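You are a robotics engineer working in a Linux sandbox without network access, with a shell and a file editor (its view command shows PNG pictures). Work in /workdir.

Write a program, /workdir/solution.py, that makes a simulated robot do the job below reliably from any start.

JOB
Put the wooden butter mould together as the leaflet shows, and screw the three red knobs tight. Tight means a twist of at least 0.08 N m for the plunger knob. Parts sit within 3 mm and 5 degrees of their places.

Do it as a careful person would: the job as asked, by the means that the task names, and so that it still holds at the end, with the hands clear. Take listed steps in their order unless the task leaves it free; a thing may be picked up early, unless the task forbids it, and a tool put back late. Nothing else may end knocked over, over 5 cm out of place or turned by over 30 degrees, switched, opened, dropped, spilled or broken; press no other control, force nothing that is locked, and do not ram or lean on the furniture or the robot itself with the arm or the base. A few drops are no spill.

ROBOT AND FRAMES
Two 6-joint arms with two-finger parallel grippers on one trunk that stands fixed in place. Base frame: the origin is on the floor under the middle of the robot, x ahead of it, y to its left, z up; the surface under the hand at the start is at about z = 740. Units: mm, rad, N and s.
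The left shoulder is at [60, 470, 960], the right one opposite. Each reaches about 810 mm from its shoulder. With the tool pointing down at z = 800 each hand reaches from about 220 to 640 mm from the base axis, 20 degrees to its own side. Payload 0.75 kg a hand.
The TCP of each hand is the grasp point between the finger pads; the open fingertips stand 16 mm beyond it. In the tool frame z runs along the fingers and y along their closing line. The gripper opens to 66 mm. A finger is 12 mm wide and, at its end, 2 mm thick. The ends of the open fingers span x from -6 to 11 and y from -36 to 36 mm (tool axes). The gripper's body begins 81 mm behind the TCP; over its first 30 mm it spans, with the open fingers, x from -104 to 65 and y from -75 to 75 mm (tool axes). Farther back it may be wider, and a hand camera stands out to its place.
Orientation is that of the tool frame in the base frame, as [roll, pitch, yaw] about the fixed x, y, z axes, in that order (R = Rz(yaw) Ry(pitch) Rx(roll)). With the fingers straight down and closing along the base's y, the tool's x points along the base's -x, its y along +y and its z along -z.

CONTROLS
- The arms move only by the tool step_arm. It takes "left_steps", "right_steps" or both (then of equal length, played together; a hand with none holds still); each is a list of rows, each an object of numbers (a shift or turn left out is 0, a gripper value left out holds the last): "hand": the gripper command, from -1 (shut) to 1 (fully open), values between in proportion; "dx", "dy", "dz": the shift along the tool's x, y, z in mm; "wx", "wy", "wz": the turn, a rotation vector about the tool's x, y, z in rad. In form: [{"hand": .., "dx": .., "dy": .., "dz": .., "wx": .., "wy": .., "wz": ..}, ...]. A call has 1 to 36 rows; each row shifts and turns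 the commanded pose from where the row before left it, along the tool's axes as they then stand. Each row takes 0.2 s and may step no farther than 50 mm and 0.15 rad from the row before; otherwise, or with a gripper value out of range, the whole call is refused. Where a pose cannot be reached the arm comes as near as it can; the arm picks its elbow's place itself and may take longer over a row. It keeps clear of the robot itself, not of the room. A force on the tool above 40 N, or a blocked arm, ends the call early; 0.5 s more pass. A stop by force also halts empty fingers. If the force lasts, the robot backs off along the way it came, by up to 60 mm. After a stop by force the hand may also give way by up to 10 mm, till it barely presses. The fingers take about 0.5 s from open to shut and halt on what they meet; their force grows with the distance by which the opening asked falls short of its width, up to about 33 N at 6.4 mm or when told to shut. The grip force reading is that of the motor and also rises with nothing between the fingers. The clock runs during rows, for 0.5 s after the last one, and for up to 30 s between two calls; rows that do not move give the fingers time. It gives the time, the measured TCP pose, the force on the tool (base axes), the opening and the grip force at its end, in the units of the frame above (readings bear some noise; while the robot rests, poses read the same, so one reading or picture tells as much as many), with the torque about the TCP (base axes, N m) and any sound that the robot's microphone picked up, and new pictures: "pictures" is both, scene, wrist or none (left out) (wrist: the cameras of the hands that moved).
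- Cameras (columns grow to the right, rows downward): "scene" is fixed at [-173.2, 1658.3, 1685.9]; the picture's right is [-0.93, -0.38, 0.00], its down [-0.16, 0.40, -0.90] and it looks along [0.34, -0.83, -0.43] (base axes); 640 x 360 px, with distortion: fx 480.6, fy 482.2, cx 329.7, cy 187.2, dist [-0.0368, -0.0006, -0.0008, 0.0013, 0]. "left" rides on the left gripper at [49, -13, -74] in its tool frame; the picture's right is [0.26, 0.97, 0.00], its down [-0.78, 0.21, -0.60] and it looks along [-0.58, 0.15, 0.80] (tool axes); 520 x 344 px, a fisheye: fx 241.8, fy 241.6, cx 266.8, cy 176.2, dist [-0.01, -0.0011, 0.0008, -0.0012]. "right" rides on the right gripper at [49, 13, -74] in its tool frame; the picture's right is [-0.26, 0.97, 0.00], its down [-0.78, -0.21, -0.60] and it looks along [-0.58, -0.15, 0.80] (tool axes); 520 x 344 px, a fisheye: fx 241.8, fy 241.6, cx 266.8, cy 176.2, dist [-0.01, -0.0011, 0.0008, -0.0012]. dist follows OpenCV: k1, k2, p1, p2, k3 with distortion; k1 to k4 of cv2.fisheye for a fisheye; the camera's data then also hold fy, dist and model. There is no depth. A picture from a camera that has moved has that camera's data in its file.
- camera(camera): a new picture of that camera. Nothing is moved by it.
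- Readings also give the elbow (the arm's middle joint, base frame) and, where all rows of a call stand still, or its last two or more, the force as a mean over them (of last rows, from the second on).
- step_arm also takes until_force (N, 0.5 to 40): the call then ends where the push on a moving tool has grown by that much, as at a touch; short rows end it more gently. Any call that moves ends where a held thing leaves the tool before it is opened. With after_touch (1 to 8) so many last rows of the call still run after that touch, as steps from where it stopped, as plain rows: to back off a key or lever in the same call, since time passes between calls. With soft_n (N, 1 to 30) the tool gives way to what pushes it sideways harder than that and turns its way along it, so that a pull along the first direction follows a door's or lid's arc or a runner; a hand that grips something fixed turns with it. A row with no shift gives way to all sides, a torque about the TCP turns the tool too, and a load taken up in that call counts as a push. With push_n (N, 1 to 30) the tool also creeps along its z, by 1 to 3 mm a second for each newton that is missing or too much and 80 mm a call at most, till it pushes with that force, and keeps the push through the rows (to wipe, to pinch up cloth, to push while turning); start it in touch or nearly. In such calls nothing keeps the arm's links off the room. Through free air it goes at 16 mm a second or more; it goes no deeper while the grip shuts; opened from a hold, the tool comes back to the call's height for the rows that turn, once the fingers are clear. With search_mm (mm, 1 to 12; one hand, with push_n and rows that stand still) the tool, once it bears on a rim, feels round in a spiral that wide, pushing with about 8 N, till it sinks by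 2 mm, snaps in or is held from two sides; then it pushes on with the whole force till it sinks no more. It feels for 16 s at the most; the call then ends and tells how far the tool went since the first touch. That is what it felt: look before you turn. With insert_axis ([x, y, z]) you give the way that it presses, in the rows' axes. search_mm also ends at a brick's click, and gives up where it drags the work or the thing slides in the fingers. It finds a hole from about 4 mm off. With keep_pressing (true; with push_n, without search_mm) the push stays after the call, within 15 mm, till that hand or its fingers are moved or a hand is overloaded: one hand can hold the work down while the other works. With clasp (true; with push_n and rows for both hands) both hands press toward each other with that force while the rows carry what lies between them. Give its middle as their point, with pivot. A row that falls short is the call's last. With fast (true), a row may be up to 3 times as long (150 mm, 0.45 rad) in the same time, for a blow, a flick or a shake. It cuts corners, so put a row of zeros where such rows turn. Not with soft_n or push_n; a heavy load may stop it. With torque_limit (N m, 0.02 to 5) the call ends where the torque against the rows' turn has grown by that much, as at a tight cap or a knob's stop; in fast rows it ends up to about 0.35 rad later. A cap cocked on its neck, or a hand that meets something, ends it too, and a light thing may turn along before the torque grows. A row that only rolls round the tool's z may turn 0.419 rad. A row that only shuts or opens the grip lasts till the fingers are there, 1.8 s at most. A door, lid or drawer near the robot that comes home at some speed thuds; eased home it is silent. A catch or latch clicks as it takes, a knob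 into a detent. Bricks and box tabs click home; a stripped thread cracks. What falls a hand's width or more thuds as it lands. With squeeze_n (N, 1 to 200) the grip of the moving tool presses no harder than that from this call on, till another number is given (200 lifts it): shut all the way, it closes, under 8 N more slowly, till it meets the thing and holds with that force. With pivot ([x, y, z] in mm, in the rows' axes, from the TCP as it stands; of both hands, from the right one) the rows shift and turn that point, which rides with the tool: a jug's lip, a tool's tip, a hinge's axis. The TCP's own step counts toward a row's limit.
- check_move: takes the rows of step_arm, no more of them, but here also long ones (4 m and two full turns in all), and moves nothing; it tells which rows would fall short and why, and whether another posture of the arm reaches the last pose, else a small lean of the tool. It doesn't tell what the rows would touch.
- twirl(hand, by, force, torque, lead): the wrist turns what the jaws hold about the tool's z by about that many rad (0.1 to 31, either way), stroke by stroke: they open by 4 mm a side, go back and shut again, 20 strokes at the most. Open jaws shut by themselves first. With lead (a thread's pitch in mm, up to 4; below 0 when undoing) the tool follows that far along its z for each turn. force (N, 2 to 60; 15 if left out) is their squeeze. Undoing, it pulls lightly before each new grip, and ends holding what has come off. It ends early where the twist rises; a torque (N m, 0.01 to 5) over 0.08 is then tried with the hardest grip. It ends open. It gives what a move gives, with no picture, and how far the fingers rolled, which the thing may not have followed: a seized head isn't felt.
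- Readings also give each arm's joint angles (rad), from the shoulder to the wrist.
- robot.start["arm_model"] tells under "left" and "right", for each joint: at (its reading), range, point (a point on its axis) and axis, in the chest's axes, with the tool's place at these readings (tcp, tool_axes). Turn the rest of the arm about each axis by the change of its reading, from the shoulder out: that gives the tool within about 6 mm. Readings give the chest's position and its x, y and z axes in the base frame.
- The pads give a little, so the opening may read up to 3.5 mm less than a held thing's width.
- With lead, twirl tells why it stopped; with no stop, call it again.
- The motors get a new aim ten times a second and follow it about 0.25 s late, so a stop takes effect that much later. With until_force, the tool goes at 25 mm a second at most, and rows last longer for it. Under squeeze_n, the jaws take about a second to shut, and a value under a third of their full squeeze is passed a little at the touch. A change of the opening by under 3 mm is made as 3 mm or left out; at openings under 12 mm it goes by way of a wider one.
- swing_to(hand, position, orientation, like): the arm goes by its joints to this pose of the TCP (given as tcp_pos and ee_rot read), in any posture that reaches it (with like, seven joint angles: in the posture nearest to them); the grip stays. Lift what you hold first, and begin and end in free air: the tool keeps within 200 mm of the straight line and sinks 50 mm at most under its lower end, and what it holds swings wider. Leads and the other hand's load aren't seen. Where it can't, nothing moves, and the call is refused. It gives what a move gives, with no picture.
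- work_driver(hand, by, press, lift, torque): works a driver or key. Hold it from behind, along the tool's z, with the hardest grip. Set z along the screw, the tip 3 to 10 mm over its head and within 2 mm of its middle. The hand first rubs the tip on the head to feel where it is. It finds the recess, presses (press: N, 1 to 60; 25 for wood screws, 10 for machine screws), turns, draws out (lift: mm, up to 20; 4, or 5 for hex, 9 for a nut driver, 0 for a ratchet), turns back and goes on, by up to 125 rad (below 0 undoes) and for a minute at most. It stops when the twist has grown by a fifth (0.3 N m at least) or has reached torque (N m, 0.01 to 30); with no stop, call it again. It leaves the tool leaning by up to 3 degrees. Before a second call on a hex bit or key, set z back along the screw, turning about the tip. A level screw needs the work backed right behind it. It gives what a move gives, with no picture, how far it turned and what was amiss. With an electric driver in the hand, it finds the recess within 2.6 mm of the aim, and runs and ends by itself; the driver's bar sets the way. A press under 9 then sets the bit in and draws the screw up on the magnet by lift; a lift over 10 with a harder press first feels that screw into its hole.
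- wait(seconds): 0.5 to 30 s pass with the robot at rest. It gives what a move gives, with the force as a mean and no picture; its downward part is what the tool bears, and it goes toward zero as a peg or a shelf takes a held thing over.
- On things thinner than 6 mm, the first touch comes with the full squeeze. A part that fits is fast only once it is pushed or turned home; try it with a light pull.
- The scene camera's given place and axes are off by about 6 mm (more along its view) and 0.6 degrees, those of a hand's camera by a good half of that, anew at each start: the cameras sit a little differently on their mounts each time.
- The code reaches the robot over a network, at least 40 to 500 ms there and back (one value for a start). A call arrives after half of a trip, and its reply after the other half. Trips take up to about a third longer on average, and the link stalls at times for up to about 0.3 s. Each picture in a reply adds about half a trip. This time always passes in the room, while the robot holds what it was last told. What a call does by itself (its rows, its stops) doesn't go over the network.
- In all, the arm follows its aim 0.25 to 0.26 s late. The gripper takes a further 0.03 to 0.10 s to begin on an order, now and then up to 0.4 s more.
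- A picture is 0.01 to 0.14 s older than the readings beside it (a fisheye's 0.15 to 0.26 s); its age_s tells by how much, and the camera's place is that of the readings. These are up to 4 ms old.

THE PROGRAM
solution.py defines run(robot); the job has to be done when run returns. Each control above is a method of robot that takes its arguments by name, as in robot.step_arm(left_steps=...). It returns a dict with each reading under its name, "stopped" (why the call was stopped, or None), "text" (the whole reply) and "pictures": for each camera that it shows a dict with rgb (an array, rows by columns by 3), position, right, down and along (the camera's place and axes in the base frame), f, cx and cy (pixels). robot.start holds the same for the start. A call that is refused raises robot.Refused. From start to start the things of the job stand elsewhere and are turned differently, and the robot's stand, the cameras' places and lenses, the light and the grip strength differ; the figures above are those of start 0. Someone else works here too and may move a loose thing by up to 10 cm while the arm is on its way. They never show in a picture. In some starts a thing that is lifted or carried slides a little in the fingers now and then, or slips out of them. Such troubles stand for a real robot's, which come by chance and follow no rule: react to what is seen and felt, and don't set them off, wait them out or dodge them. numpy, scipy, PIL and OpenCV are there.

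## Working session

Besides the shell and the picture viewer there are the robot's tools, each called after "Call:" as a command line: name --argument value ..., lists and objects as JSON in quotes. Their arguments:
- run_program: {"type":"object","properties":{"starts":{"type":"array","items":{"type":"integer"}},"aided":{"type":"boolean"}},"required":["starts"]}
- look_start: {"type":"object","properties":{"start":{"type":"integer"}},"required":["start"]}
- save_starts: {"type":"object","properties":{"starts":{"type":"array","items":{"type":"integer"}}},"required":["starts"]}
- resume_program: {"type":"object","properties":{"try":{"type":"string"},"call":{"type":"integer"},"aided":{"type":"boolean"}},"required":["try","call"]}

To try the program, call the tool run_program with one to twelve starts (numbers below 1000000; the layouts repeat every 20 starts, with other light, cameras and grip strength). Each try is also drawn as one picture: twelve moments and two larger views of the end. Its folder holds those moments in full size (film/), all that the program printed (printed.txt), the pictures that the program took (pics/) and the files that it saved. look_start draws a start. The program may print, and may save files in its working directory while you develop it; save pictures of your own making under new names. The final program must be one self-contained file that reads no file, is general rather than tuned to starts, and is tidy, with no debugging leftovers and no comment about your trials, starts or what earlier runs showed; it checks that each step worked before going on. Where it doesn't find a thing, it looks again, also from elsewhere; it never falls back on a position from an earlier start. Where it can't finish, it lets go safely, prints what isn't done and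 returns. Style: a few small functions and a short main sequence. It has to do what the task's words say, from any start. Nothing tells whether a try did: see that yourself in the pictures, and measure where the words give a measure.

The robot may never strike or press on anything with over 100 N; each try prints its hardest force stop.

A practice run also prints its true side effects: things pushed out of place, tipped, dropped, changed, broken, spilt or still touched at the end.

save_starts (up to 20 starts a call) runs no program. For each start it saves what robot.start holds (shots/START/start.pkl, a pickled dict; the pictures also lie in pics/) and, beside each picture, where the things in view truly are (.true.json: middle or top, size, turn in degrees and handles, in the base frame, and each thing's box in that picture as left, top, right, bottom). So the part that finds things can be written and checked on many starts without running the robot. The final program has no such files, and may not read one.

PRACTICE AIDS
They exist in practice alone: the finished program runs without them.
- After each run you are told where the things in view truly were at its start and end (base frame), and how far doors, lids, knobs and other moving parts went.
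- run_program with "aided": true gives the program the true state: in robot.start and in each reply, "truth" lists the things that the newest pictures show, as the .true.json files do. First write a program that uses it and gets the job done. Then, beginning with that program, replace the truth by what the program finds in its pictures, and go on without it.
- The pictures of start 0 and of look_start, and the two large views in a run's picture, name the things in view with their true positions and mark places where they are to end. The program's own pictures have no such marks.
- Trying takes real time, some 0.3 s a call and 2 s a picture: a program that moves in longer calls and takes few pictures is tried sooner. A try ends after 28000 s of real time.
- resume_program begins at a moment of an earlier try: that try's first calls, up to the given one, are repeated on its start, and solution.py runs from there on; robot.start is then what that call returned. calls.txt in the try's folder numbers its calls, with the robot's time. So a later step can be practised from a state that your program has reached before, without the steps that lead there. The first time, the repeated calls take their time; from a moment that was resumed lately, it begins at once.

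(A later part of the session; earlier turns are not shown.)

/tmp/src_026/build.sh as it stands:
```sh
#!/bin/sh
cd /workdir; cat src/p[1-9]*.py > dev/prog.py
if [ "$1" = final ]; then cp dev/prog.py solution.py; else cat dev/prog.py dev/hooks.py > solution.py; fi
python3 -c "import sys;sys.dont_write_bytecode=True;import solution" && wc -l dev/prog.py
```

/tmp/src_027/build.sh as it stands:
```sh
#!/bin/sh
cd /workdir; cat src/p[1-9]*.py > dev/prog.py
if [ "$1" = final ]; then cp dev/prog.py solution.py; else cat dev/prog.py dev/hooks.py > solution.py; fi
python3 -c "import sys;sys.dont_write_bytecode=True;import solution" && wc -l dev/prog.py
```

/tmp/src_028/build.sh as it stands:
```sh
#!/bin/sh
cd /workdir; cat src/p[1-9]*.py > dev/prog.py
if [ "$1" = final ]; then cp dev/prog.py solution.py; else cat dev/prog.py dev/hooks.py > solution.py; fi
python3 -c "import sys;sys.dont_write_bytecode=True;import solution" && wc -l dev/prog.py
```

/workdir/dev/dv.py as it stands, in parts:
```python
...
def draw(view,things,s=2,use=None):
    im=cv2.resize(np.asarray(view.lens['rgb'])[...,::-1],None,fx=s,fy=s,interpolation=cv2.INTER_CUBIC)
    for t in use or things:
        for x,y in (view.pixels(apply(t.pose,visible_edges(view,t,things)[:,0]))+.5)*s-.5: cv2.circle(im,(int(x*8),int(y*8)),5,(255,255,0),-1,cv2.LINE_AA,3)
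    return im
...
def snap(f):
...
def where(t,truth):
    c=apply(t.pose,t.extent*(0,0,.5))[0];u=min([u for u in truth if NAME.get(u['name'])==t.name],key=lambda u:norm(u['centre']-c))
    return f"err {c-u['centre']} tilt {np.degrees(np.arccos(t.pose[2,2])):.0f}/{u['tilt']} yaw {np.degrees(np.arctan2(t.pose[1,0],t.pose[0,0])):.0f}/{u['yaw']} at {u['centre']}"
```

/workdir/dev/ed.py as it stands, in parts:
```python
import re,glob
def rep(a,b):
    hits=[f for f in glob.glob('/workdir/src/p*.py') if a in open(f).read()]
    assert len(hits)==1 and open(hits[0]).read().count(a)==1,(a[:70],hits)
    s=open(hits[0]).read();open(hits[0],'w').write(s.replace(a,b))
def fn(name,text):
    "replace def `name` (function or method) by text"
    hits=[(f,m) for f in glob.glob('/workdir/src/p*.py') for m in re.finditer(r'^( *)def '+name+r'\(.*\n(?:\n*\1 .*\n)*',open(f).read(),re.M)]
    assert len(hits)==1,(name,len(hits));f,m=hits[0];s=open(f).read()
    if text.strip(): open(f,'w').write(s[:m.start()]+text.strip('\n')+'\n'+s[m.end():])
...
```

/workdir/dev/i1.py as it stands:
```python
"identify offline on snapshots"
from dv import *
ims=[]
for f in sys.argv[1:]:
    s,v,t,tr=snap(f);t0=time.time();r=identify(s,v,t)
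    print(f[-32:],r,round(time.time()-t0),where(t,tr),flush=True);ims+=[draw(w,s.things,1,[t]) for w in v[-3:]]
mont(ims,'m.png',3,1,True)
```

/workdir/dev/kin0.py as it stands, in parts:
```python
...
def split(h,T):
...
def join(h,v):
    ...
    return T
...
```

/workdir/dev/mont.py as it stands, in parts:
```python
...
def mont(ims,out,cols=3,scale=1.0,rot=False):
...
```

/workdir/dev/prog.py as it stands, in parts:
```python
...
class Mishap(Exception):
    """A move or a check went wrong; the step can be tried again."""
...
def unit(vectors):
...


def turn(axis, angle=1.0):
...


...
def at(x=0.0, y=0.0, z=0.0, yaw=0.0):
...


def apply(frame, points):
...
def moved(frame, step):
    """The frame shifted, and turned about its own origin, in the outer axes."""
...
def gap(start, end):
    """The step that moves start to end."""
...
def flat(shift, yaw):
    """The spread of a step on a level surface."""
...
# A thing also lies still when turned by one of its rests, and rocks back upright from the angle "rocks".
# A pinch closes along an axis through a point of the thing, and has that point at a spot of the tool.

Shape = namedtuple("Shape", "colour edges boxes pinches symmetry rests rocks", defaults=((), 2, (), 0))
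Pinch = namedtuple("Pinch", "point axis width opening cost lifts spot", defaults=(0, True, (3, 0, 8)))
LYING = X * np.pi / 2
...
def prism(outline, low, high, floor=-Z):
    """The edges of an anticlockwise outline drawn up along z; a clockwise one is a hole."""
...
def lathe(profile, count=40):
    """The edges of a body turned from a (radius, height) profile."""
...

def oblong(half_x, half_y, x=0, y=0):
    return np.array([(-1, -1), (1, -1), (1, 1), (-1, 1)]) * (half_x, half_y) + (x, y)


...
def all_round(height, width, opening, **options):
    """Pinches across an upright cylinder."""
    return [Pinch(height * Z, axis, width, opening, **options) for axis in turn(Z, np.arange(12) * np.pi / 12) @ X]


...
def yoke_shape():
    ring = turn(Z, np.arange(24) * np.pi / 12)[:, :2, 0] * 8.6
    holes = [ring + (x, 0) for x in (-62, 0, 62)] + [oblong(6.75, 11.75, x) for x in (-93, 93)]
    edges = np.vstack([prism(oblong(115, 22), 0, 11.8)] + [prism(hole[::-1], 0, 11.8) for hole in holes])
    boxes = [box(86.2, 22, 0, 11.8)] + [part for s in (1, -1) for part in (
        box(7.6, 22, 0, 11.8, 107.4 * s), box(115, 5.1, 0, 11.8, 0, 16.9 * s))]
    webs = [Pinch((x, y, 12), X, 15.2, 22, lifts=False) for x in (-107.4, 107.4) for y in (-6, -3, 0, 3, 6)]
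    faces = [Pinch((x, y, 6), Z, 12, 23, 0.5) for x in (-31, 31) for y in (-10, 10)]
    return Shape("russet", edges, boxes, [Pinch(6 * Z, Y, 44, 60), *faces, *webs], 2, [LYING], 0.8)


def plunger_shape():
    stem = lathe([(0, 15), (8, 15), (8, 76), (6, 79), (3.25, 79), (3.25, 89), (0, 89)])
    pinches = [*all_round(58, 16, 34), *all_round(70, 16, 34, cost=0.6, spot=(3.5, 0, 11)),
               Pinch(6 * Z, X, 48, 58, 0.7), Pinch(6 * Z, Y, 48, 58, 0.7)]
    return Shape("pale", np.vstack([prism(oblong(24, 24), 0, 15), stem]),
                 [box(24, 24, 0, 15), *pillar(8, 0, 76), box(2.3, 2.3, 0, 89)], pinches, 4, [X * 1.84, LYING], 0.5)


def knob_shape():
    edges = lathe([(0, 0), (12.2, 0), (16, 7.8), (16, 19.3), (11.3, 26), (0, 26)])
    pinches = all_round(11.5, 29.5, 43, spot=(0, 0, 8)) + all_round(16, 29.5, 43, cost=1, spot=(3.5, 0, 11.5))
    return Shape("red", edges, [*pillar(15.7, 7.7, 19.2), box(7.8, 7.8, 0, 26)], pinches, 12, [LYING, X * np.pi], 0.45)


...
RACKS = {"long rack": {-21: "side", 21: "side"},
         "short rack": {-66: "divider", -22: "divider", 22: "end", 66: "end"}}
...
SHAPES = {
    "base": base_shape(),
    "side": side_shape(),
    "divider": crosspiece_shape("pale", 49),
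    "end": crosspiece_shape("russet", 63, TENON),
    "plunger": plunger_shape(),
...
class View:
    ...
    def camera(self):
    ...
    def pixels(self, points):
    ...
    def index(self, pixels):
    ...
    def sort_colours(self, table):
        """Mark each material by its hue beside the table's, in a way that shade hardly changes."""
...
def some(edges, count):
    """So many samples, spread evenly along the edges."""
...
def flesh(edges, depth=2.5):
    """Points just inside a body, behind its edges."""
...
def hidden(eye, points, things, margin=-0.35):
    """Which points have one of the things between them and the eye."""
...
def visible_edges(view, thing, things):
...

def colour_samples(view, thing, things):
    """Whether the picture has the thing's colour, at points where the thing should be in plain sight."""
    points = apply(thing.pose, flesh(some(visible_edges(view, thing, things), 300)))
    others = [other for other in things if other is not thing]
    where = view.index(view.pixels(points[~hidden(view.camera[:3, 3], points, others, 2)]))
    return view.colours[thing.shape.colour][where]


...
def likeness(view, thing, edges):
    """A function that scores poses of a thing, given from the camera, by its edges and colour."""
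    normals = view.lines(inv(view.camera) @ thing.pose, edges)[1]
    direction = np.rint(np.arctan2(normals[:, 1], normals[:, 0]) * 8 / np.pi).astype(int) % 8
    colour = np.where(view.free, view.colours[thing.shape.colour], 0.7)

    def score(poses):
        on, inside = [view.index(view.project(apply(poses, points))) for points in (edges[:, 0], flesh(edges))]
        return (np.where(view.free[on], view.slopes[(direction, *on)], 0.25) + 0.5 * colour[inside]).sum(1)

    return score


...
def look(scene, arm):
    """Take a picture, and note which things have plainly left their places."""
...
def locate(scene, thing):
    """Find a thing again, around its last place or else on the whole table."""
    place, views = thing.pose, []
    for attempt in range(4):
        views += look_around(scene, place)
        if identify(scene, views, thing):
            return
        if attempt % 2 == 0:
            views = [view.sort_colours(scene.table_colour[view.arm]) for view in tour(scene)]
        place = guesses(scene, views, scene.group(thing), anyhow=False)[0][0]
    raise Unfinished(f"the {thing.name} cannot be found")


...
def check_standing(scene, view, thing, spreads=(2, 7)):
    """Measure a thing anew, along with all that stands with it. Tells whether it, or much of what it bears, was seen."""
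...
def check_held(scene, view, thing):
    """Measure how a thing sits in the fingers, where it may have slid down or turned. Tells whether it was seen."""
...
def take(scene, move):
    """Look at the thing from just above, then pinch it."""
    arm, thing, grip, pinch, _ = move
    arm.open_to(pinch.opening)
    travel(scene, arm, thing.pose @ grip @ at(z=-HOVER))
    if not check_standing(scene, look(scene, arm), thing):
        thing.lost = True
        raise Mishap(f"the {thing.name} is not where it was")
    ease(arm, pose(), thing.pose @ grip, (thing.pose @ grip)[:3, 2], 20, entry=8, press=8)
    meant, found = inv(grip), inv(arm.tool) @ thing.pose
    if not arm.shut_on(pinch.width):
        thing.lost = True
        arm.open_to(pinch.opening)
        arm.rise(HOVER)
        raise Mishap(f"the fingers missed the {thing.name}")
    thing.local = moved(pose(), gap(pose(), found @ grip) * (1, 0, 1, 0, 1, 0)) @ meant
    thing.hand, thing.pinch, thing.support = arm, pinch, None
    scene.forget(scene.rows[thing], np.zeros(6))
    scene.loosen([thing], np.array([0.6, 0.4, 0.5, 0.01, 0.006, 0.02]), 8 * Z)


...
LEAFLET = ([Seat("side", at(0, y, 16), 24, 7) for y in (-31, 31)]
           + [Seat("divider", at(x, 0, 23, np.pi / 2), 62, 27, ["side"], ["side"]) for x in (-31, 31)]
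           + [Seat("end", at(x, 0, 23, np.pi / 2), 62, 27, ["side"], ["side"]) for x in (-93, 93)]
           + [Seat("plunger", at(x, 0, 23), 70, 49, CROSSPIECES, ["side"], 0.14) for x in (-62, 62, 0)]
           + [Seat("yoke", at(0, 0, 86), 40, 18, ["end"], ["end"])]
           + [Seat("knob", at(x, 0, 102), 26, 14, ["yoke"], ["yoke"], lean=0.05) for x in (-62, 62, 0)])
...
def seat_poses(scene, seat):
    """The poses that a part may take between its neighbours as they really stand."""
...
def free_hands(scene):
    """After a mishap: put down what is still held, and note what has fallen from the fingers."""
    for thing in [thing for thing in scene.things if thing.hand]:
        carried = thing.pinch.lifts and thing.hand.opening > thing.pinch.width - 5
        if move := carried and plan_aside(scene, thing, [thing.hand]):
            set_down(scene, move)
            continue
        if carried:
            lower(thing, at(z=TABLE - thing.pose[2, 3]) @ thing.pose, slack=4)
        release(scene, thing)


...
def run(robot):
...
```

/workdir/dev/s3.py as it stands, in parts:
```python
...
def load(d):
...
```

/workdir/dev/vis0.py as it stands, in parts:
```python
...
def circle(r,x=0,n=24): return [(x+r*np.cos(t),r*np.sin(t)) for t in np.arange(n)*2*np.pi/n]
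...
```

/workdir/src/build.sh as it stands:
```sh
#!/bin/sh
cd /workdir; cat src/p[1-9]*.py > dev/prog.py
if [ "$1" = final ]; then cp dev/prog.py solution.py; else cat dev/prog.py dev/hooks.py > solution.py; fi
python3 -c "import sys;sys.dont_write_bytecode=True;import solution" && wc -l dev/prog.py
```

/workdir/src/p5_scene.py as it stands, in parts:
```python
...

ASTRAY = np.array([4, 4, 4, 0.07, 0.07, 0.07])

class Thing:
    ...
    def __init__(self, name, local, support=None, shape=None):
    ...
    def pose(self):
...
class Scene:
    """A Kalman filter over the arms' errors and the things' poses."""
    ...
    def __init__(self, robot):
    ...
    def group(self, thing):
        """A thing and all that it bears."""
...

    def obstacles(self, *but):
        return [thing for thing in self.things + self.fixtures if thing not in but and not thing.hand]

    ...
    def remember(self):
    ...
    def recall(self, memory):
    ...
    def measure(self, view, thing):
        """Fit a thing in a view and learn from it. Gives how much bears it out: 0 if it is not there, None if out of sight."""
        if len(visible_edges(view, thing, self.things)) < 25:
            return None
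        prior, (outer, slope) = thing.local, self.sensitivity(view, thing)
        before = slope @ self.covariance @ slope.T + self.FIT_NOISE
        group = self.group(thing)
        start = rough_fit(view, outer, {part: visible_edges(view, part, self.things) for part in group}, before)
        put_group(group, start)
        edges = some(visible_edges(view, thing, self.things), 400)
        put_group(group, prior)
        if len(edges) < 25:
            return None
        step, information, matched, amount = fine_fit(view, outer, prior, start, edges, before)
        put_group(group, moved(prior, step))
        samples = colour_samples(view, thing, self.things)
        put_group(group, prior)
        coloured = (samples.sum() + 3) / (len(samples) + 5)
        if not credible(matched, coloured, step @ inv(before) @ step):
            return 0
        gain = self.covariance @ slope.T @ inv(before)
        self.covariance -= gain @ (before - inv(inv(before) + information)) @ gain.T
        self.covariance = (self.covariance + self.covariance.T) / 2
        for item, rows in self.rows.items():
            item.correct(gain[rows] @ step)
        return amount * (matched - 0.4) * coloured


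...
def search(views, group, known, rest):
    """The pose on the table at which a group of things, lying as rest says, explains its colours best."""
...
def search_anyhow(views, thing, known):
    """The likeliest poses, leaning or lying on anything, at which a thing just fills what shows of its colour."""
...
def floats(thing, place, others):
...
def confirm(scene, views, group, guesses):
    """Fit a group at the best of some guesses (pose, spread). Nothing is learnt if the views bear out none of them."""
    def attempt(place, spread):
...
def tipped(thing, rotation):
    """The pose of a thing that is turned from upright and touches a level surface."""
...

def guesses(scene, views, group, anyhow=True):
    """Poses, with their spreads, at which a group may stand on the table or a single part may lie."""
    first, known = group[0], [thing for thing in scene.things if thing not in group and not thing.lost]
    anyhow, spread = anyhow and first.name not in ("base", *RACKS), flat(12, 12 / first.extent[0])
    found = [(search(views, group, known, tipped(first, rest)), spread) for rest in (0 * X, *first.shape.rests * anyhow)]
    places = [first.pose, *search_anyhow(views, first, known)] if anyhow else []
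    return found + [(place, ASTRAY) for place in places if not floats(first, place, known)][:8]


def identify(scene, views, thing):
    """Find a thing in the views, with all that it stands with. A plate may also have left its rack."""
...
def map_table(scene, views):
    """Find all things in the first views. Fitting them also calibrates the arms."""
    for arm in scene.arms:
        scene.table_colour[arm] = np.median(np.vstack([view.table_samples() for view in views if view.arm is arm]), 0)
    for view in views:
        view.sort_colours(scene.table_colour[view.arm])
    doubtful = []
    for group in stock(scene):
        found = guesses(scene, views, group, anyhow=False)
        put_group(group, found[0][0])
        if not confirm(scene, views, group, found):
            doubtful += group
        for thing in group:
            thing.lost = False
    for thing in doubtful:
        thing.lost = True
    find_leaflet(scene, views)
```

View /workdir/dev/m.png

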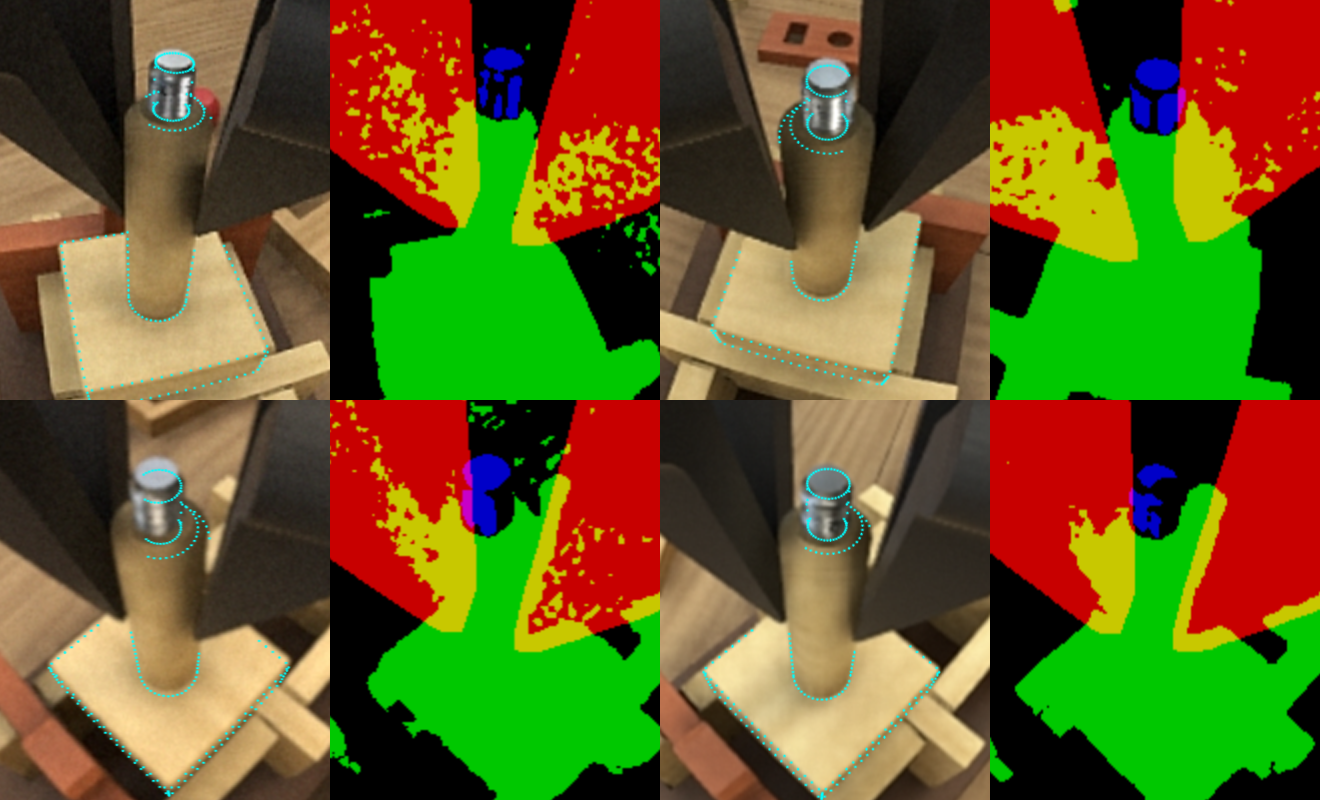

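```bash
cd /workdir/src; PYTHONPATH=../dev python3 - <<'E'
from ed import *
rep('''Shape = namedtuple("Shape", "colour edges boxes pinches symmetry rests rocks", defaults=((), 2, (), 0))''',
    '''Shape = namedtuple("Shape", "colour edges boxes pinches symmetry rests rocks steel", defaults=((), 2, (), 0, np.inf))''')
rep('''# A pinch closes''','''# Above the height "steel" it does not have its colour.
# A pinch closes''')
rep('''pinches, 4, [X * 1.84, LYING], 0.5)''','''pinches, 4, [X * 1.84, LYING], 0.5, 79)''')
fn('colour_samples','''def colour_samples(view, thing, things):
    """Whether the picture has the thing's colour, at points where the thing should be in plain sight."""
    inner = flesh(some(visible_edges(view, thing, things), 300))
    points, others = apply(thing.pose, inner), [other for other in things if other is not thing]
    samples = view.colours[thing.shape.colour][view.index(view.pixels(points))] != (inner[:, 2] > thing.shape.steel)
    return samples[~hidden(view.camera[:3, 3], points, others, 2)]
''')
rep('''    colour = np.where(view.free, view.colours[thing.shape.colour], 0.7)
''','''    colour, steel = np.where(view.free, view.colours[thing.shape.colour], 0.7), flesh(edges)[:, 2] > thing.shape.steel
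''')
rep('''0.5 * colour[inside]).sum(1)''','''0.5 * abs(colour[inside] - steel)).sum(1)''')
E
./build.sh; cd ../dev; cat > h9.py <<'E'
"plunger held fits with slid priors: h9.py variant"
from dv import *
good='24:0438 24:0485 24:0516 31:0447 31:0477 31:0525 31:0578 31:0624 67:0514 67:0567 67:0622 23:0470 23:0515 23:0544 23:0593 23:0622'.split()
def shape(low=0,r=3.25,ch=0,top=89,sh=(76,6,79),head=15):
    prof=[(0,head),(8,head),(8,sh[0]),(sh[1],sh[2]),(r,sh[2])]+([(r,top-ch)] if ch else [])+[(r-ch,top),(0,top)]
    return SHAPES['plunger']._replace(edges=np.vstack([prism(oblong(24,24),low,head),lathe(prof)]))
D=[]
for a in good:
    r,n=a.split(':');f=glob.glob(f'/tmp/rp/*start{r}/snap_{n}_check_held.pkl')[0]
    s,v,t,tr=snap(f); d=dict(v.__dict__);v.__init__(v.arm,v.lens);v.__dict__.update(d);v.sort_colours(s.table_colour[v.arm]);D.append((a,s,v,t,s.remember()))
sc=[];bo=Scene.best_of
def spy(self,attempt,cases):
    sc.clear(); return bo(self,lambda *c:(sc.append(attempt(*c)/c[2]),sc[-1]*c[2])[1],cases)
Scene.best_of=spy
Q=[];cr=prog.credible;prog.credible=lambda *a:(Q.append(a),cr(*a))[1]
N=int(os.environ.get('N',3))
for var in sys.argv[1:]:
    R=np.random.default_rng(1);sh=eval(f'shape({var})');E=[];S=[];M=[]
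    for a,s,v,t,m in D:
        t.shape=sh;s.recall(m);Q.clear();check_held(s,v,t);ref=t.local;S.append(max(sc));M.append(max(q[0] for q in Q))
        for k in range(N):
            s.recall(m);st=np.r_[R.normal()*2,0,-R.uniform(2,24),0,R.normal()*.08,0]
            t.local=at(z=8)@moved(pose(),st)@at(z=-8)@ref;check_held(s,v,t);e=gap(ref,t.local);E.append(norm(e[:3])+norm(e[3:5])*24)
    print(var,'score',np.mean(S).round(1),'match',np.mean(M).round(3),np.min(M).round(2),'bad',np.sum(np.array(E)>2),'of',len(E),np.array(S).round().astype(int),flush=True)
E
(python3 h9.py "" "r=4,ch=.8" > /tmp/a.txt & N=0 python3 h9.py "low=3" "low=6" "r=4,ch=.8,low=3" "r=3.7,ch=.7,low=3" "r=4,ch=1,low=3,top=90" "r=4,ch=.8,low=3,sh=(77,6,79)" "r=4,ch=.8,low=3,sh=(76,5,79)" "r=4,ch=.8,low=3,sh=(75,5,78)" > /tmp/b.txt; wait); cat /tmp/a.txt /tmp/b.txt
```

```text
1714 dev/prog.py
 score 25.9 match 0.654 0.58 bad 1 of 48 [29 39 23 23 23 23 26 30 13 25 23 23 22 25 41 24]
r=4,ch=.8 score 27.0 match 0.658 0.58 bad 2 of 48 [32 41 25 23 23 23 28 34 14 27 23 23 24 28 39 25]
low=3 score 21.6 match 0.628 0.51 bad 0 of 0 [25 31 24 23 22 22 26 27 12 17 14 13 18 20 29 22]
low=6 score 16.8 match 0.6 0.5 bad 0 of 0 [23 22 18 20 20 20 16 20 12 15  0 14 15 15 20 18]
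r=4,ch=.8,low=3 score 21.5 match 0.631 0.5 bad 0 of 0 [28 30 19 22 23 22 27 31 13 20  0 16 19 22 26 24]
r=3.7,ch=.7,low=3 score 22.3 match 0.628 0.51 bad 0 of 0 [27 32 24 22 21 21 27 30 16 17 14 15 19 22 29 21]
r=4,ch=1,low=3,top=90 score 20.9 match 0.613 0.52 bad 0 of 0 [27 31 23 20 22 20 25 27 13 15 15 13 18 20 27 20]
r=4,ch=.8,low=3,sh=(77,6,79) score 20.4 match 0.605 0.49 bad 0 of 0 [26 30 21 20 21 22 26 30 12 20  0 13 17 21 26 21]
r=4,ch=.8,low=3,sh=(76,5,79) score 19.3 match 0.612 0.48 bad 0 of 0 [25 30 20 20 20 19 25 27 12 14  0 12 18 20 27 21]
r=4,ch=.8,low=3,sh=(75,5,78) score 20.2 match 0.613 0.5 bad 0 of 0 [25 33 20 20 20 21 26 27 14 16  0 13 18 20 29 21]
```

```bash
cd /workdir/dev; (N=0 python3 h9.py "r=3.7,ch=.7" "r=3.7,ch=.5" "r=3.7,ch=.7,low=-1.5" "r=3.7,ch=.7,low=1" "r=3.7,ch=.7,top=90" "r=3.7,ch=.7,top=88" "r=3.85,ch=.7" > /tmp/a.txt & N=0 python3 h9.py  "r=3.7,ch=.7,sh=(75,6,78)" "r=3.7,ch=.7,sh=(75,6,79)" "r=3.7,ch=.7,sh=(77,6,80)" "r=3.7,ch=.7,sh=(76,5,79)" "r=3.7,ch=.7,sh=(76,4,79)" "r=3.7,ch=.7,sh=(76,4,80)" "r=3.7,ch=.7,sh=(77,5,80),top=90" > /tmp/b.txt; wait); cat /tmp/a.txt /tmp/b.txt
```

```text
r=3.7,ch=.7 score 26.4 match 0.654 0.58 bad 0 of 0 [31 41 23 23 22 22 27 34 14 25 24 22 22 27 41 24]
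r=3.7,ch=.5 score 26.3 match 0.659 0.58 bad 0 of 0 [35 41 24 22 22 22 28 33 15 25 23 21 21 27 41 23]
r=3.7,ch=.7,low=-1.5 score 26.7 match 0.65 0.57 bad 0 of 0 [34 38 23 22 22 22 28 32 18 26 24 27 24 29 37 23]
r=3.7,ch=.7,low=1 score 26.0 match 0.652 0.58 bad 0 of 0 [30 41 24 22 22 22 28 34 14 26 23 22 20 25 40 23]
r=3.7,ch=.7,top=90 score 25.2 match 0.638 0.57 bad 0 of 0 [29 41 24 20 22 20 26 32 11 23 23 21 22 26 41 21]
r=3.7,ch=.7,top=88 score 26.3 match 0.654 0.58 bad 0 of 0 [29 40 25 21 23 23 27 33 16 25 23 23 22 26 40 23]
r=3.85,ch=.7 score 26.6 match 0.657 0.58 bad 0 of 0 [31 40 24 22 23 22 28 34 15 26 23 23 22 28 40 25]
r=3.7,ch=.7,sh=(75,6,78) score 25.2 match 0.638 0.57 bad 0 of 0 [29 39 24 21 22 20 26 32 12 23 22 22 23 27 39 23]
r=3.7,ch=.7,sh=(75,6,79) score 26.3 match 0.653 0.58 bad 0 of 0 [30 41 23 23 22 23 27 34 14 25 23 23 21 29 41 23]
r=3.7,ch=.7,sh=(77,6,80) score 26.0 match 0.654 0.59 bad 0 of 0 [29 40 24 23 23 23 27 31 13 25 24 23 19 25 42 24]
r=3.7,ch=.7,sh=(76,5,79) score 24.9 match 0.634 0.57 bad 0 of 0 [29 40 22 21 22 21 27 31 12 24 23 22 21 25 39 22]
r=3.7,ch=.7,sh=(76,4,79) score 25.3 match 0.638 0.58 bad 0 of 0 [29 40 22 22 22 21 27 33 12 24 24 22 19 26 39 22]
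r=3.7,ch=.7,sh=(76,4,80) score 23.4 match 0.639 0.59 bad 0 of 0 [26 41 22 20 19 19 24 29 10 23 24 18 17 22 40 20]
r=3.7,ch=.7,sh=(77,5,80),top=90 score 25.0 match 0.636 0.58 bad 0 of 0 [28 41 22 21 22 22 26 31 12 24 24 20 21 24 41 22]
```

```bash
cd /workdir/src; PYTHONPATH=../dev python3 - <<'E'
from ed import *
rep('(6, 79), (3.25, 79), (3.25, 89), (0, 89)','(6, 79), (4, 79), (4, 88.2), (3.2, 89), (0, 89)')
E
./build.sh; cd ..; python3 - <<'E'
import pickle,glob
for f in sorted(glob.glob('runs/02[5-8]_*/log.pkl')):
    L=pickle.load(open(f,'rb'))
    for i,(n,k,r) in enumerate(L):
        if r.get('stopped') and 'torque' not in r['stopped']:
            h='left' if 'left_steps' in k or k.get('hand')=='left' else 'right'
            print(f[5:17],i,r['stopped'][:80],[L[j][2][h+'_opening'] for j in range(i-1,min(len(L),i+2))])
E
```

```text
1714 dev/prog.py
026_start17/ 261 stopped in row 14 (right hand): the held thing left the tool; the commanded pose [20.8, 0.0, 29.1]
026_start23/ 87 stopped in row 1 (left hand): the force on the tool passed its limit at 40 N (th [49.0, 48.8, 57.8]
026_start47/ 567 stopped in row 7 (left hand): the held thing left the tool; the commanded pose i [14.4, 0.0, 34.0]
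027_start15/ 604 stopped in row 8 (left hand): the held thing left the tool; the commanded pose i [14.6, 0.0, 34.1]
027_start16/ 806 stopped in row 7 (left hand): the held thing left the tool; the commanded pose i [43.1, 0.0, 59.6]
028_start23/ 817 stopped in row 7 (left hand): the held thing left the tool; the commanded pose i [43.0, 0.0, 59.8]
028_start906 160 stopped in row 6 (left hand): the held thing left the tool; the commanded pose i [11.2, 0.0, 22.9]
028_start908 379 stopped in row 6 (left hand): the held thing left the tool; the commanded pose i [11.3, 0.0, 23.0]
028_start908 785 stopped in row 8 (right hand): the held thing left the tool; the commanded pose  [10.8, 0.0, 23.0]
```

```bash
cd /workdir/src; PYTHONPATH=../dev python3 - <<'E'
from ed import *
rep('thing.pinch.lifts and thing.hand.opening > thing.pinch.width - 5','thing.pinch.lifts and thing.hand.opening > 3')
fn('guesses','''def guesses(scene, views, group, anyhow=True):
    """Poses, with their spreads, at which a group may stand on the table or a single part may have come to lie."""
    first, known = group[0], [thing for thing in scene.things if thing not in group and not thing.lost]
    anyhow, spread = anyhow and first.name not in ("base", *RACKS), flat(12, 12 / first.extent[0])
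    found = [(search(views, group, known, tipped(first, rest)), spread) for rest in (0 * X, *first.shape.rests * anyhow)]
    seats = [seat_poses(scene, seat)[0] for seat in LEAFLET if seat.kind == first.name]
    below = [place for place in seats if norm(gap(place, first.pose)[:2]) < 45]
    places = [first.pose, *below, *search_anyhow(views, first, known)] if anyhow else []
    return found + [(place, ASTRAY) for place in places if not floats(first, place, known)][:8]
''')
E
./build.sh; cd ../dev; ls ../runs/02[678]*/snap*id_plunger* | tr '\n' ' '; python3 i1.py ../runs/028_start24/snap_0600_id_plunger.pkl ../runs/028_start24/snap_0724_id_plunger.pkl
```

```text
1716 dev/prog.py
../runs/026_start20/snap_0046_id_plunger.pkl ../runs/026_start20/snap_0056_id_plunger.pkl ../runs/026_start20/snap_0066_id_plunger.pkl ../runs/026_start20/snap_0527_id_plunger.pkl ../runs/026_start20/snap_0619_id_plunger.pkl ../runs/026_start20/snap_0662_id_plunger.pkl ../runs/026_start22/snap_0046_id_plunger.pkl ../runs/026_start23/snap_0046_id_plunger.pkl ../runs/026_start33/snap_0047_id_plunger.pkl ../runs/026_start47/snap_0046_id_plunger.pkl ../runs/026_start47/snap_0549_id_plunger.pkl ../runs/026_start47/snap_0580_id_plunger.pkl ../runs/027_start15/snap_0626_id_plunger.pkl ../runs/027_start40/snap_0110_id_plunger.pkl ../runs/027_start43/snap_0110_id_plunger.pkl ../runs/027_start43/snap_0199_id_plunger.pkl ../runs/028_start23/snap_0110_id_plunger.pkl ../runs/028_start24/snap_0600_id_plunger.pkl ../runs/028_start24/snap_0706_id_plunger.pkl ../runs/028_start24/snap_0724_id_plunger.pkl ../runs/028_start24/snap_0830_id_plunger.pkl ../runs/028_start29/snap_0514_id_plunger.pkl ../runs/028_start32/snap_0607_id_plunger.pkl ../runs/028_start67/snap_0491_id_plunger.pkl ../runs/028_start902/snap_0789_id_plunger.pkl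 ../runs/028_start902/snap_0889_id_plunger.pkl ../runs/028_start902/snap_0985_id_plunger.pkl ../runs/028_start905/snap_1014_id_plunger.pkl ../runs/028_start905/snap_1104_id_plunger.pkl ../runs/028_start905/snap_1191_id_plunger.pkl ../runs/028_start906/snap_0711_id_plunger.pkl ../runs/028_start906/snap_0806_id_plunger.pkl ../runs/028_start906/snap_0849_id_plunger.pkl ../runs/028_start908/snap_0136_id_plunger.pkl ../runs/028_start908/snap_0161_id_plunger.pkl start24/snap_0600_id_plunger.pkl False 8 err [-6.04 -2.01 49.24] tilt 6/0 yaw 164/74.0 at [296.0, -5.0, 808.0]
start24/snap_0724_id_plunger.pkl False 41 err [-6.04 -2.01 49.24] tilt 6/0 yaw 164/74.0 at [296.0, -5.0, 808.0]
```

```bash
cd /workdir/dev; cat > i4.py <<'E'
from dv import *
s,v,t,tr=snap(sys.argv[1])
cr=prog.credible;prog.credible=lambda *a:(print('  ',np.array(a)),cr(*a))[1]
ims=[]
for seat in LEAFLET:
    if seat.kind==t.name:
        p=seat_poses(s,seat)[0];print(gap(p,t.pose))
        if norm(gap(p,t.pose)[:2])<45:
            t.local=p;ims+=[draw(w,s.things,2,[t]) for w in v[-3:]]
            for sp in ASTRAY,ASTRAY/4: t.local=p;print(confirm(s,v,[t],[(p,sp)]))
mont(ims,'m.png',2,.8,True)
E
python3 i4.py ../runs/028_start24/snap_0600_id_plunger.pkl
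```

```text
[-0.3  -1.55 49.96  0.07 -0.14 -3.13]
   [0.65 0.6  0.18]
   [0.66 0.92 4.38]
   [0.61 0.6  1.07]
False
   [0.63 0.6  0.85]
   [0.66 0.9  2.29]
   [0.61 0.6  1.06]
False
[-119.54   35.29    0.      0.      0.      0.  ]
[-60.03  17.72   0.     0.     0.     0.  ]
```

View /workdir/dev/m.png

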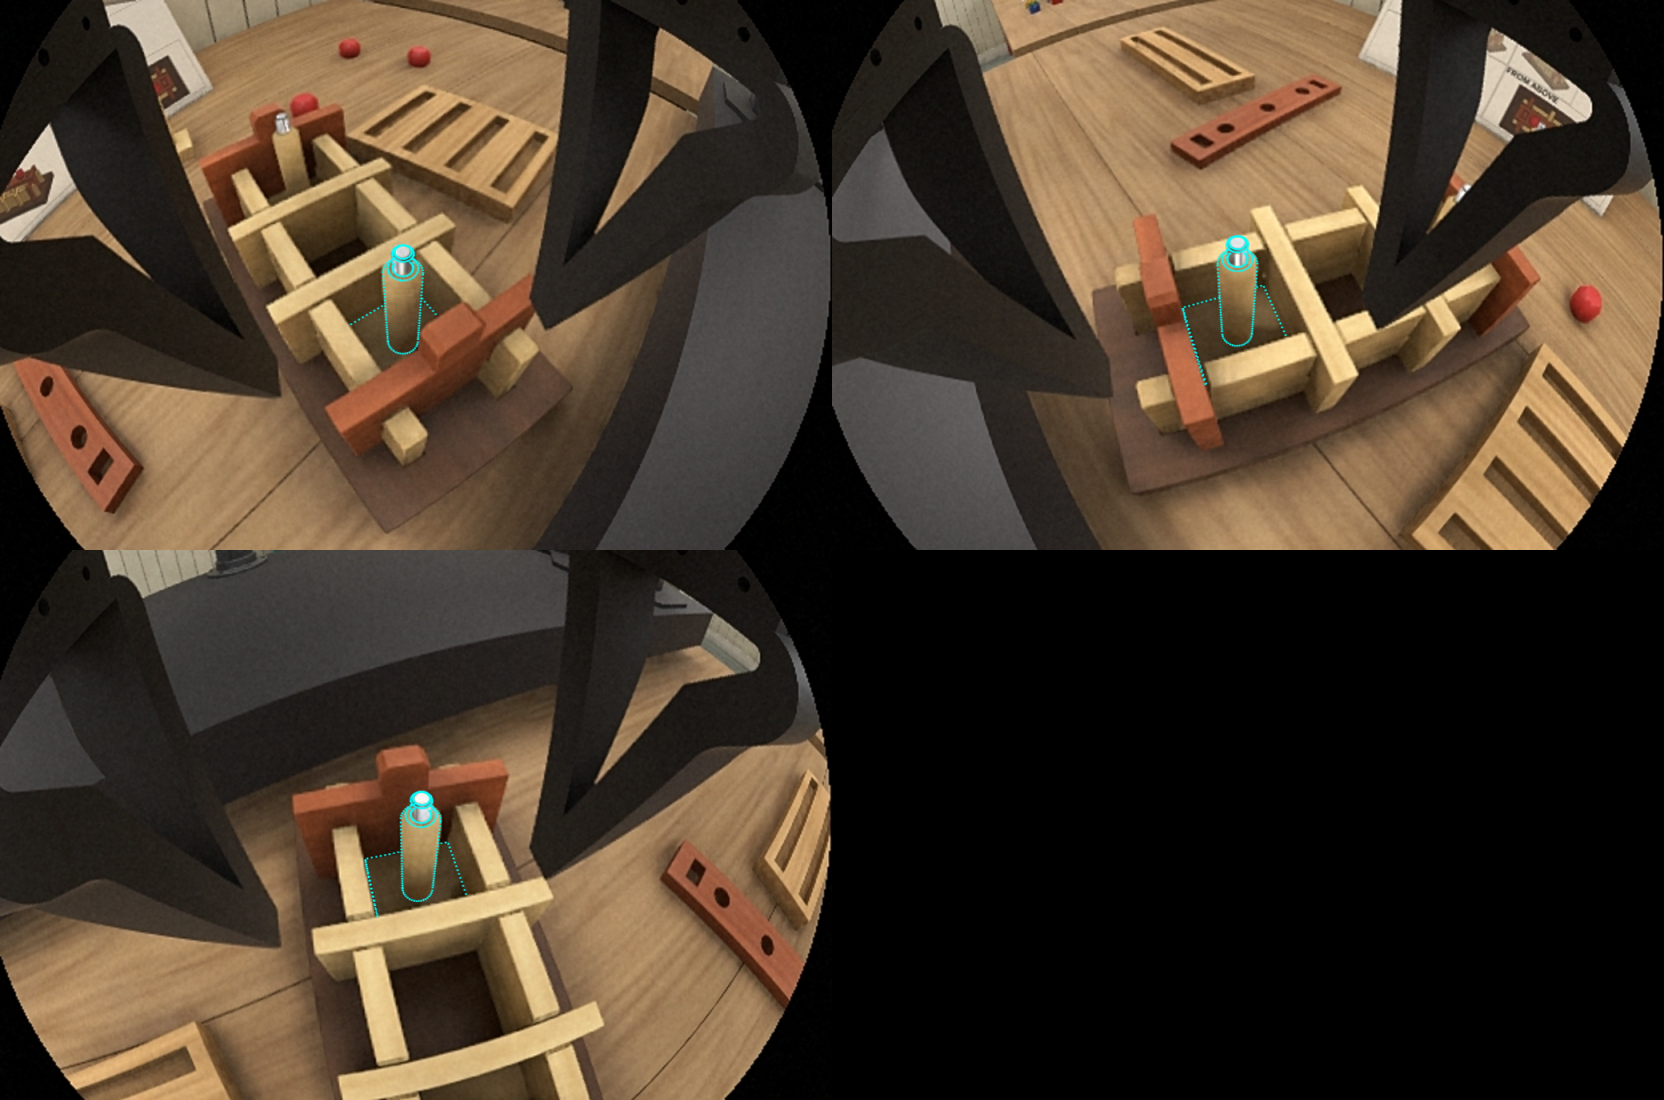

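```bash
cd /workdir/src; PYTHONPATH=../dev python3 - <<'E'
from ed import *
fn('guesses','''def standing_guesses(scene, views, group):
    """Poses, with their spreads, at which a group may stand on the table."""
    place = search(views, group, scene.known(*group), pose())
    return [(place @ at(yaw=yaw), flat(12, 12 / group[0].extent[0])) for yaw in (0, np.pi)[:len(group)]]


def guesses(scene, views, group):
    """The same, and for a single part also the poses into which it may have fallen."""
    thing, known, found = group[0], scene.known(*group), standing_guesses(scene, views, group)
    if thing.shape.rests:
        found += [(search(views, group, known, tipped(thing, rest)), found[0][1]) for rest in thing.shape.rests]
        seats = [seat_poses(scene, seat)[0] for seat in LEAFLET if seat.kind == thing.name]
        for places in seats, [thing.pose, *search_anyhow(views, thing, known)]:
            found += [(place, ASTRAY) for place in places if not floats(thing, place, known)][:8]
    return found


def mind_hole(scene, views, thing):
    """Turn a knob's pose end for end if the views show its dark hole at the other end. Tells whether they do."""
    vote = 0
    for view, face in product(views, (thing.pose, thing.pose @ END_FOR_END)) if thing.name == "knob" else ():
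        eye = view.camera[:3, 3]
        rim, middle = [view.index(view.pixels(apply(face, circle(radius)))) for radius in (8, 1.5)]
        if view.free[middle].all() and view.colours["red"][rim].all() and not hidden(eye, face[None, :3, 3], scene.things):
            darkness = np.median(view.logs[rim][:, 0]) - view.logs[middle][:, 0].min()
            sight = apply(inv(face), eye)[0]
            vote += np.sign(face[:3, 2] @ thing.pose[:3, 2]) * np.clip(darkness - 0.2, -0.2, 0.2) * max(0, -unit(sight)[2] - 0.25) / norm(sight)
    if vote < 0:
        thing.local = thing.local @ END_FOR_END
    return vote < 0
''')
rep('''    def obstacles(self, *but):''','''    def known(self, *but):
        return [thing for thing in self.things if thing not in but and not thing.lost]

    def obstacles(self, *but):''')
rep('found = guesses(scene, views, group, anyhow=False)','found = standing_guesses(scene, views, group)')
rep('place = guesses(scene, views, scene.group(thing), anyhow=False)[0][0]','place = standing_guesses(scene, views, scene.group(thing))[0][0]')
rep('''def oblong(''','''def circle(radius, count=24):
    return turn(Z, np.arange(count) * 2 * np.pi / count) @ X * radius


def oblong(''')
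rep('''    ring = turn(Z, np.arange(24) * np.pi / 12)[:, :2, 0] * 8.6
    holes = [ring + (x, 0)''','''    holes = [circle(8.6)[:, :2] + (x, 0)''')
rep('for axis in turn(Z, np.arange(12) * np.pi / 12) @ X]','for axis in circle(1)[:12]]')
rep('''ASTRAY = ''','''END_FOR_END = pose(26 * Z, turn(X, np.pi))
ASTRAY = ''')
rep('lathe([(0, 0), (12.2, 0)','lathe([(4, 8), (4, 0), (12.2, 0)')
rep('[LYING, X * np.pi], 0.45)','[LYING, X * np.pi, X * 2.18, X * 1.12], 0.45)')
E
./build.sh; cd ../dev; cat > k9.py <<'E'
"knob identification"
from dv import *
ims=[]
for f in sys.argv[2:]:
    s,v,t,tr=snap(f); run,n=f.split('/')[-2],int(f.split('snap_')[1][:4]);t0=time.time()
    r=identify(s,v,t);o=[]
    for w in v:
      for k,face in enumerate((t.pose,t.pose@END_FOR_END)):
        eye=w.camera[:3,3];rim,mid=[w.index(w.pixels(apply(face,circle(x)))) for x in (8,1.5)];sg=apply(inv(face),eye)[0]
        if -unit(sg)[2]>.25 and w.free[mid].all(): o.append(f"{'UT'[k]}c{-unit(sg)[2]:.2f} d{norm(sg):.0f} {np.median(w.logs[rim][:,0])-w.logs[mid][:,0].min():.2f}{'' if w.colours['red'][rim].all() else '!'}")
    fl=mind_hole(s,v,t)
    print(run[-6:],n,r,round(time.time()-t0),'flip' if fl else '-',where(t,tr) if any('knob' in u['name'] for u in tr) else gap(pose(),t.pose),'|',', '.join(o[:5]),flush=True)
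    for w in v[-3:]:
        p=w.pixels(t.middle)[0]*4+1.5; r=int(4*28*240/norm(t.middle-w.camera[:3,3]))
        ims.append(cv2.resize(cv2.getRectSubPix(draw(w,s.things,4,[t]),(2*r,2*r),tuple(map(float,p))),(200,200),interpolation=cv2.INTER_CUBIC))
mont(ims,sys.argv[1],6,1,False)
E
R=../runs; (python3 k9.py m.png $R/028_start902/snap*id_knob.pkl $R/028_start905/snap_{1476,1576,1622,1671}_id_knob.pkl $R/028_start906/snap_{1196,1227,1546}_id_knob.pkl $R/028_start908/snap_0211_id_knob.pkl > /tmp/a.txt 2>&1 & python3 k9.py /tmp/m2.png $R/027_start40/snap_0877_id_knob.pkl $R/028_start31/snap_0786_id_knob.pkl $R/028_start37/snap_1177_id_knob.pkl > /tmp/b.txt 2>&1; python3 i1.py $R/028_start24/snap_0600_id_plunger.pkl >> /tmp/b.txt; wait); cat /tmp/a.txt /tmp/b.txt | cut -c1-220; ls $R/028_start90[256]/snap*id_knob.pkl | sed 's/.*start//' | tr '\n' ' '
```

```text
1744 dev/prog.py
art902 1240 True 7 - err [-4.25 -3.06 -1.08] tilt 0/0 yaw -107/124.0 at [355.0, -445.0, 753.0] | Tc0.72 d281 -0.01, Tc0.99 d204 0.01
art902 1445 True 6 flip err [-2.52 -5.25  0.  ] tilt 178/180 yaw -130/-59.0 at [665.0, -307.0, 753.0] | Tc0.95 d211 1.51, Tc0.73 d280 0.92
art905 1476 False 6 - err [-66.87  37.73  96.45] tilt 0/0 yaw -35/67.0 at [519.0, -333.0, 753.0] | Tc0.76 d149 0.02!, Tc0.75 d150 0.01!, Tc0.75 d149 0.16!
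art905 1576 True 32 - err [ 0.79 -3.56 -0.65] tilt 90/90 yaw 138/138.0 at [790.0, -238.0, 756.0] | Uc0.32 d651 0.07!, Uc0.76 d553 0.29, Uc0.55 d336 0.45, Uc0.82 d538 0.26!, Uc0.77 d632 0.14!
art905 1622 True 7 flip err [-0.77 -3.04  0.54] tilt 91/90 yaw -65/117.0 at [444.0, -340.0, 755.0] | Uc0.48 d257 0.02
art905 1671 True 8 - err [-0.94 -2.75  0.23] tilt 90/90 yaw 85/-94.0 at [504.0, -356.0, 755.0] | Tc0.33 d248 0.02!, Tc0.36 d263 0.04!
art906 1196 True 8 - err [ 2.39 -2.89  0.06] tilt 125/125 yaw -34/156.0 at [424.0, -426.0, 756.0] | Uc0.69 d217 0.83
Traceback (most recent call last):
  File "/workdir/dev/k9.py", line 5, in <module>
    s,v,t,tr=snap(f); run,n=f.split('/')[-2],int(f.split('snap_')[1][:4]);t0=time.time()
             ~~~~^^^
  File "/workdir/dev/dv.py", line 21, in snap
    a=U(open(f,'rb')).load();s=a[0]
        ~~~~^^^^^^^^
FileNotFoundError: [Errno 2] No such file or directory: '../runs/028_start906/snap_1227_id_knob.pkl'
tart40 877 True 7 - err [ 3.84 -1.83  0.  ] tilt 0/0 yaw 99/52.0 at [280.0, -246.0, 753.0] | Tc0.87 d239 -0.01, Tc0.97 d214 0.00, Tc0.86 d242 0.01
tart31 786 True 6 - err [-3.61  1.07  0.  ] tilt 0/0 yaw -171/-154.0 at [301.0, -422.0, 753.0] | Tc0.80 d260 -0.02!, Tc0.97 d215 0.00
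tart37 1177 True 9 - err [ 0.28  0.38 -0.  ] tilt 0/0 yaw -180/85.0 at [658.0, -59.0, 753.0] | Tc0.82 d235 -0.01, Tc0.60 d273 -0.02, Tc0.67 d283 -0.03!
start24/snap_0600_id_plunger.pkl False 7 err [-6.04 -2.01 49.24] tilt 6/0 yaw 164/74.0 at [296.0, -5.0, 808.0]
902/snap_1240_id_knob.pkl 902/snap_1445_id_knob.pkl 905/snap_1476_id_knob.pkl 905/snap_1576_id_knob.pkl 905/snap_1622_id_knob.pkl 905/snap_1671_id_knob.pkl 906/snap_1196_id_knob.pkl 906/snap_1221_id_knob.pkl 906/snap_1246_id_knob.pkl 906/snap_1271_id_knob.pkl 906/snap_1296_id_knob.pkl 906/snap_1321_id_knob.pkl 906/snap_1346_id_knob.pkl 906/snap_1371_id_knob.pkl 906/snap_1396_id_knob.pkl 906/snap_1421_id_knob.pkl 906/snap_1446_id_knob.pkl 906/snap_1471_id_knob.pkl 906/snap_1496_id_knob.pkl 906/snap_1521_id_knob.pkl 906/snap_1546_id_knob.pkl 
```

```bash
cd /workdir/src; PYTHONPATH=../dev python3 - <<'E'
from ed import *
fn('mind_hole','''def hole_votes(view, face):
    """How plainly a view shows a dark hole (above 0) or none (below 0) in the underside of a knob with this pose."""
    sight = apply(inv(face), view.camera[:3, 3])[0]
    rim, middle = [view.index(view.pixels(apply(face, circle(radius)))) for radius in (8, 1.5)]
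    darkness = np.median(view.logs[rim][:, 0]) - view.logs[middle][:, 0].min()
    clear = view.free[middle].all() and view.colours["red"][rim].mean() > 0.75
    return clear * np.clip(darkness / 0.25 - 1, -1, 2) * max(0, -unit(sight)[2] - 0.3) / (sight @ sight)


def reverses(views, thing):
    """Turn a knob's pose end for end if the views show its hole at the other end. Tells whether they do."""
    other = thing.pose @ pose(thing.extent * Z, turn(X, np.pi))
    if wrong := thing.name == "knob" and sum(hole_votes(view, other) - hole_votes(view, thing.pose) for view in views) > 0:
        thing.local = other
    return wrong
''')
rep('''END_FOR_END = pose(26 * Z, turn(X, np.pi))
''','')
rep('''        if identify(scene, views, thing):
            return
''','''        if identify(scene, views, thing):
            reverses(views, thing)
            return
''')
rep('''    if not check_standing(scene, look(scene, arm), thing):
        thing.lost = True
        raise Mishap(f"the {thing.name} is not where it was")
''','''    view = look(scene, arm)
    if not check_standing(scene, view, thing):
        thing.lost = True
        raise Mishap(f"the {thing.name} is not where it was")
    if reverses([view], thing):
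        raise Mishap(f"the {thing.name} lies the other way round")
''')
E
./build.sh; cd ../dev; R=../runs;  python3 i1.py $R/028_start24/snap_0{706,724}_id_plunger.pkl & (printf '%s\n' 028_start30 028_start37 027_start41 | xargs -P1 -I{} sh -c 'timeout 500 python3 rp.py {} check_held,check_standing 2>&1 | tail -1 | cut -c1-200'); wait
```

```text
1749 dev/prog.py
start24/snap_0706_id_plunger.pkl True 39 err [-3.78 -4.66  1.73] tilt 1/0 yaw -17/-106.0 at [414.0, -40.0, 808.0]
start24/snap_0724_id_plunger.pkl True 38 err [-3.55 -4.85  0.98] tilt 1/0 yaw -17/-106.0 at [414.0, -40.0, 808.0]
1205 1206
1373 1374
1551 1552
```

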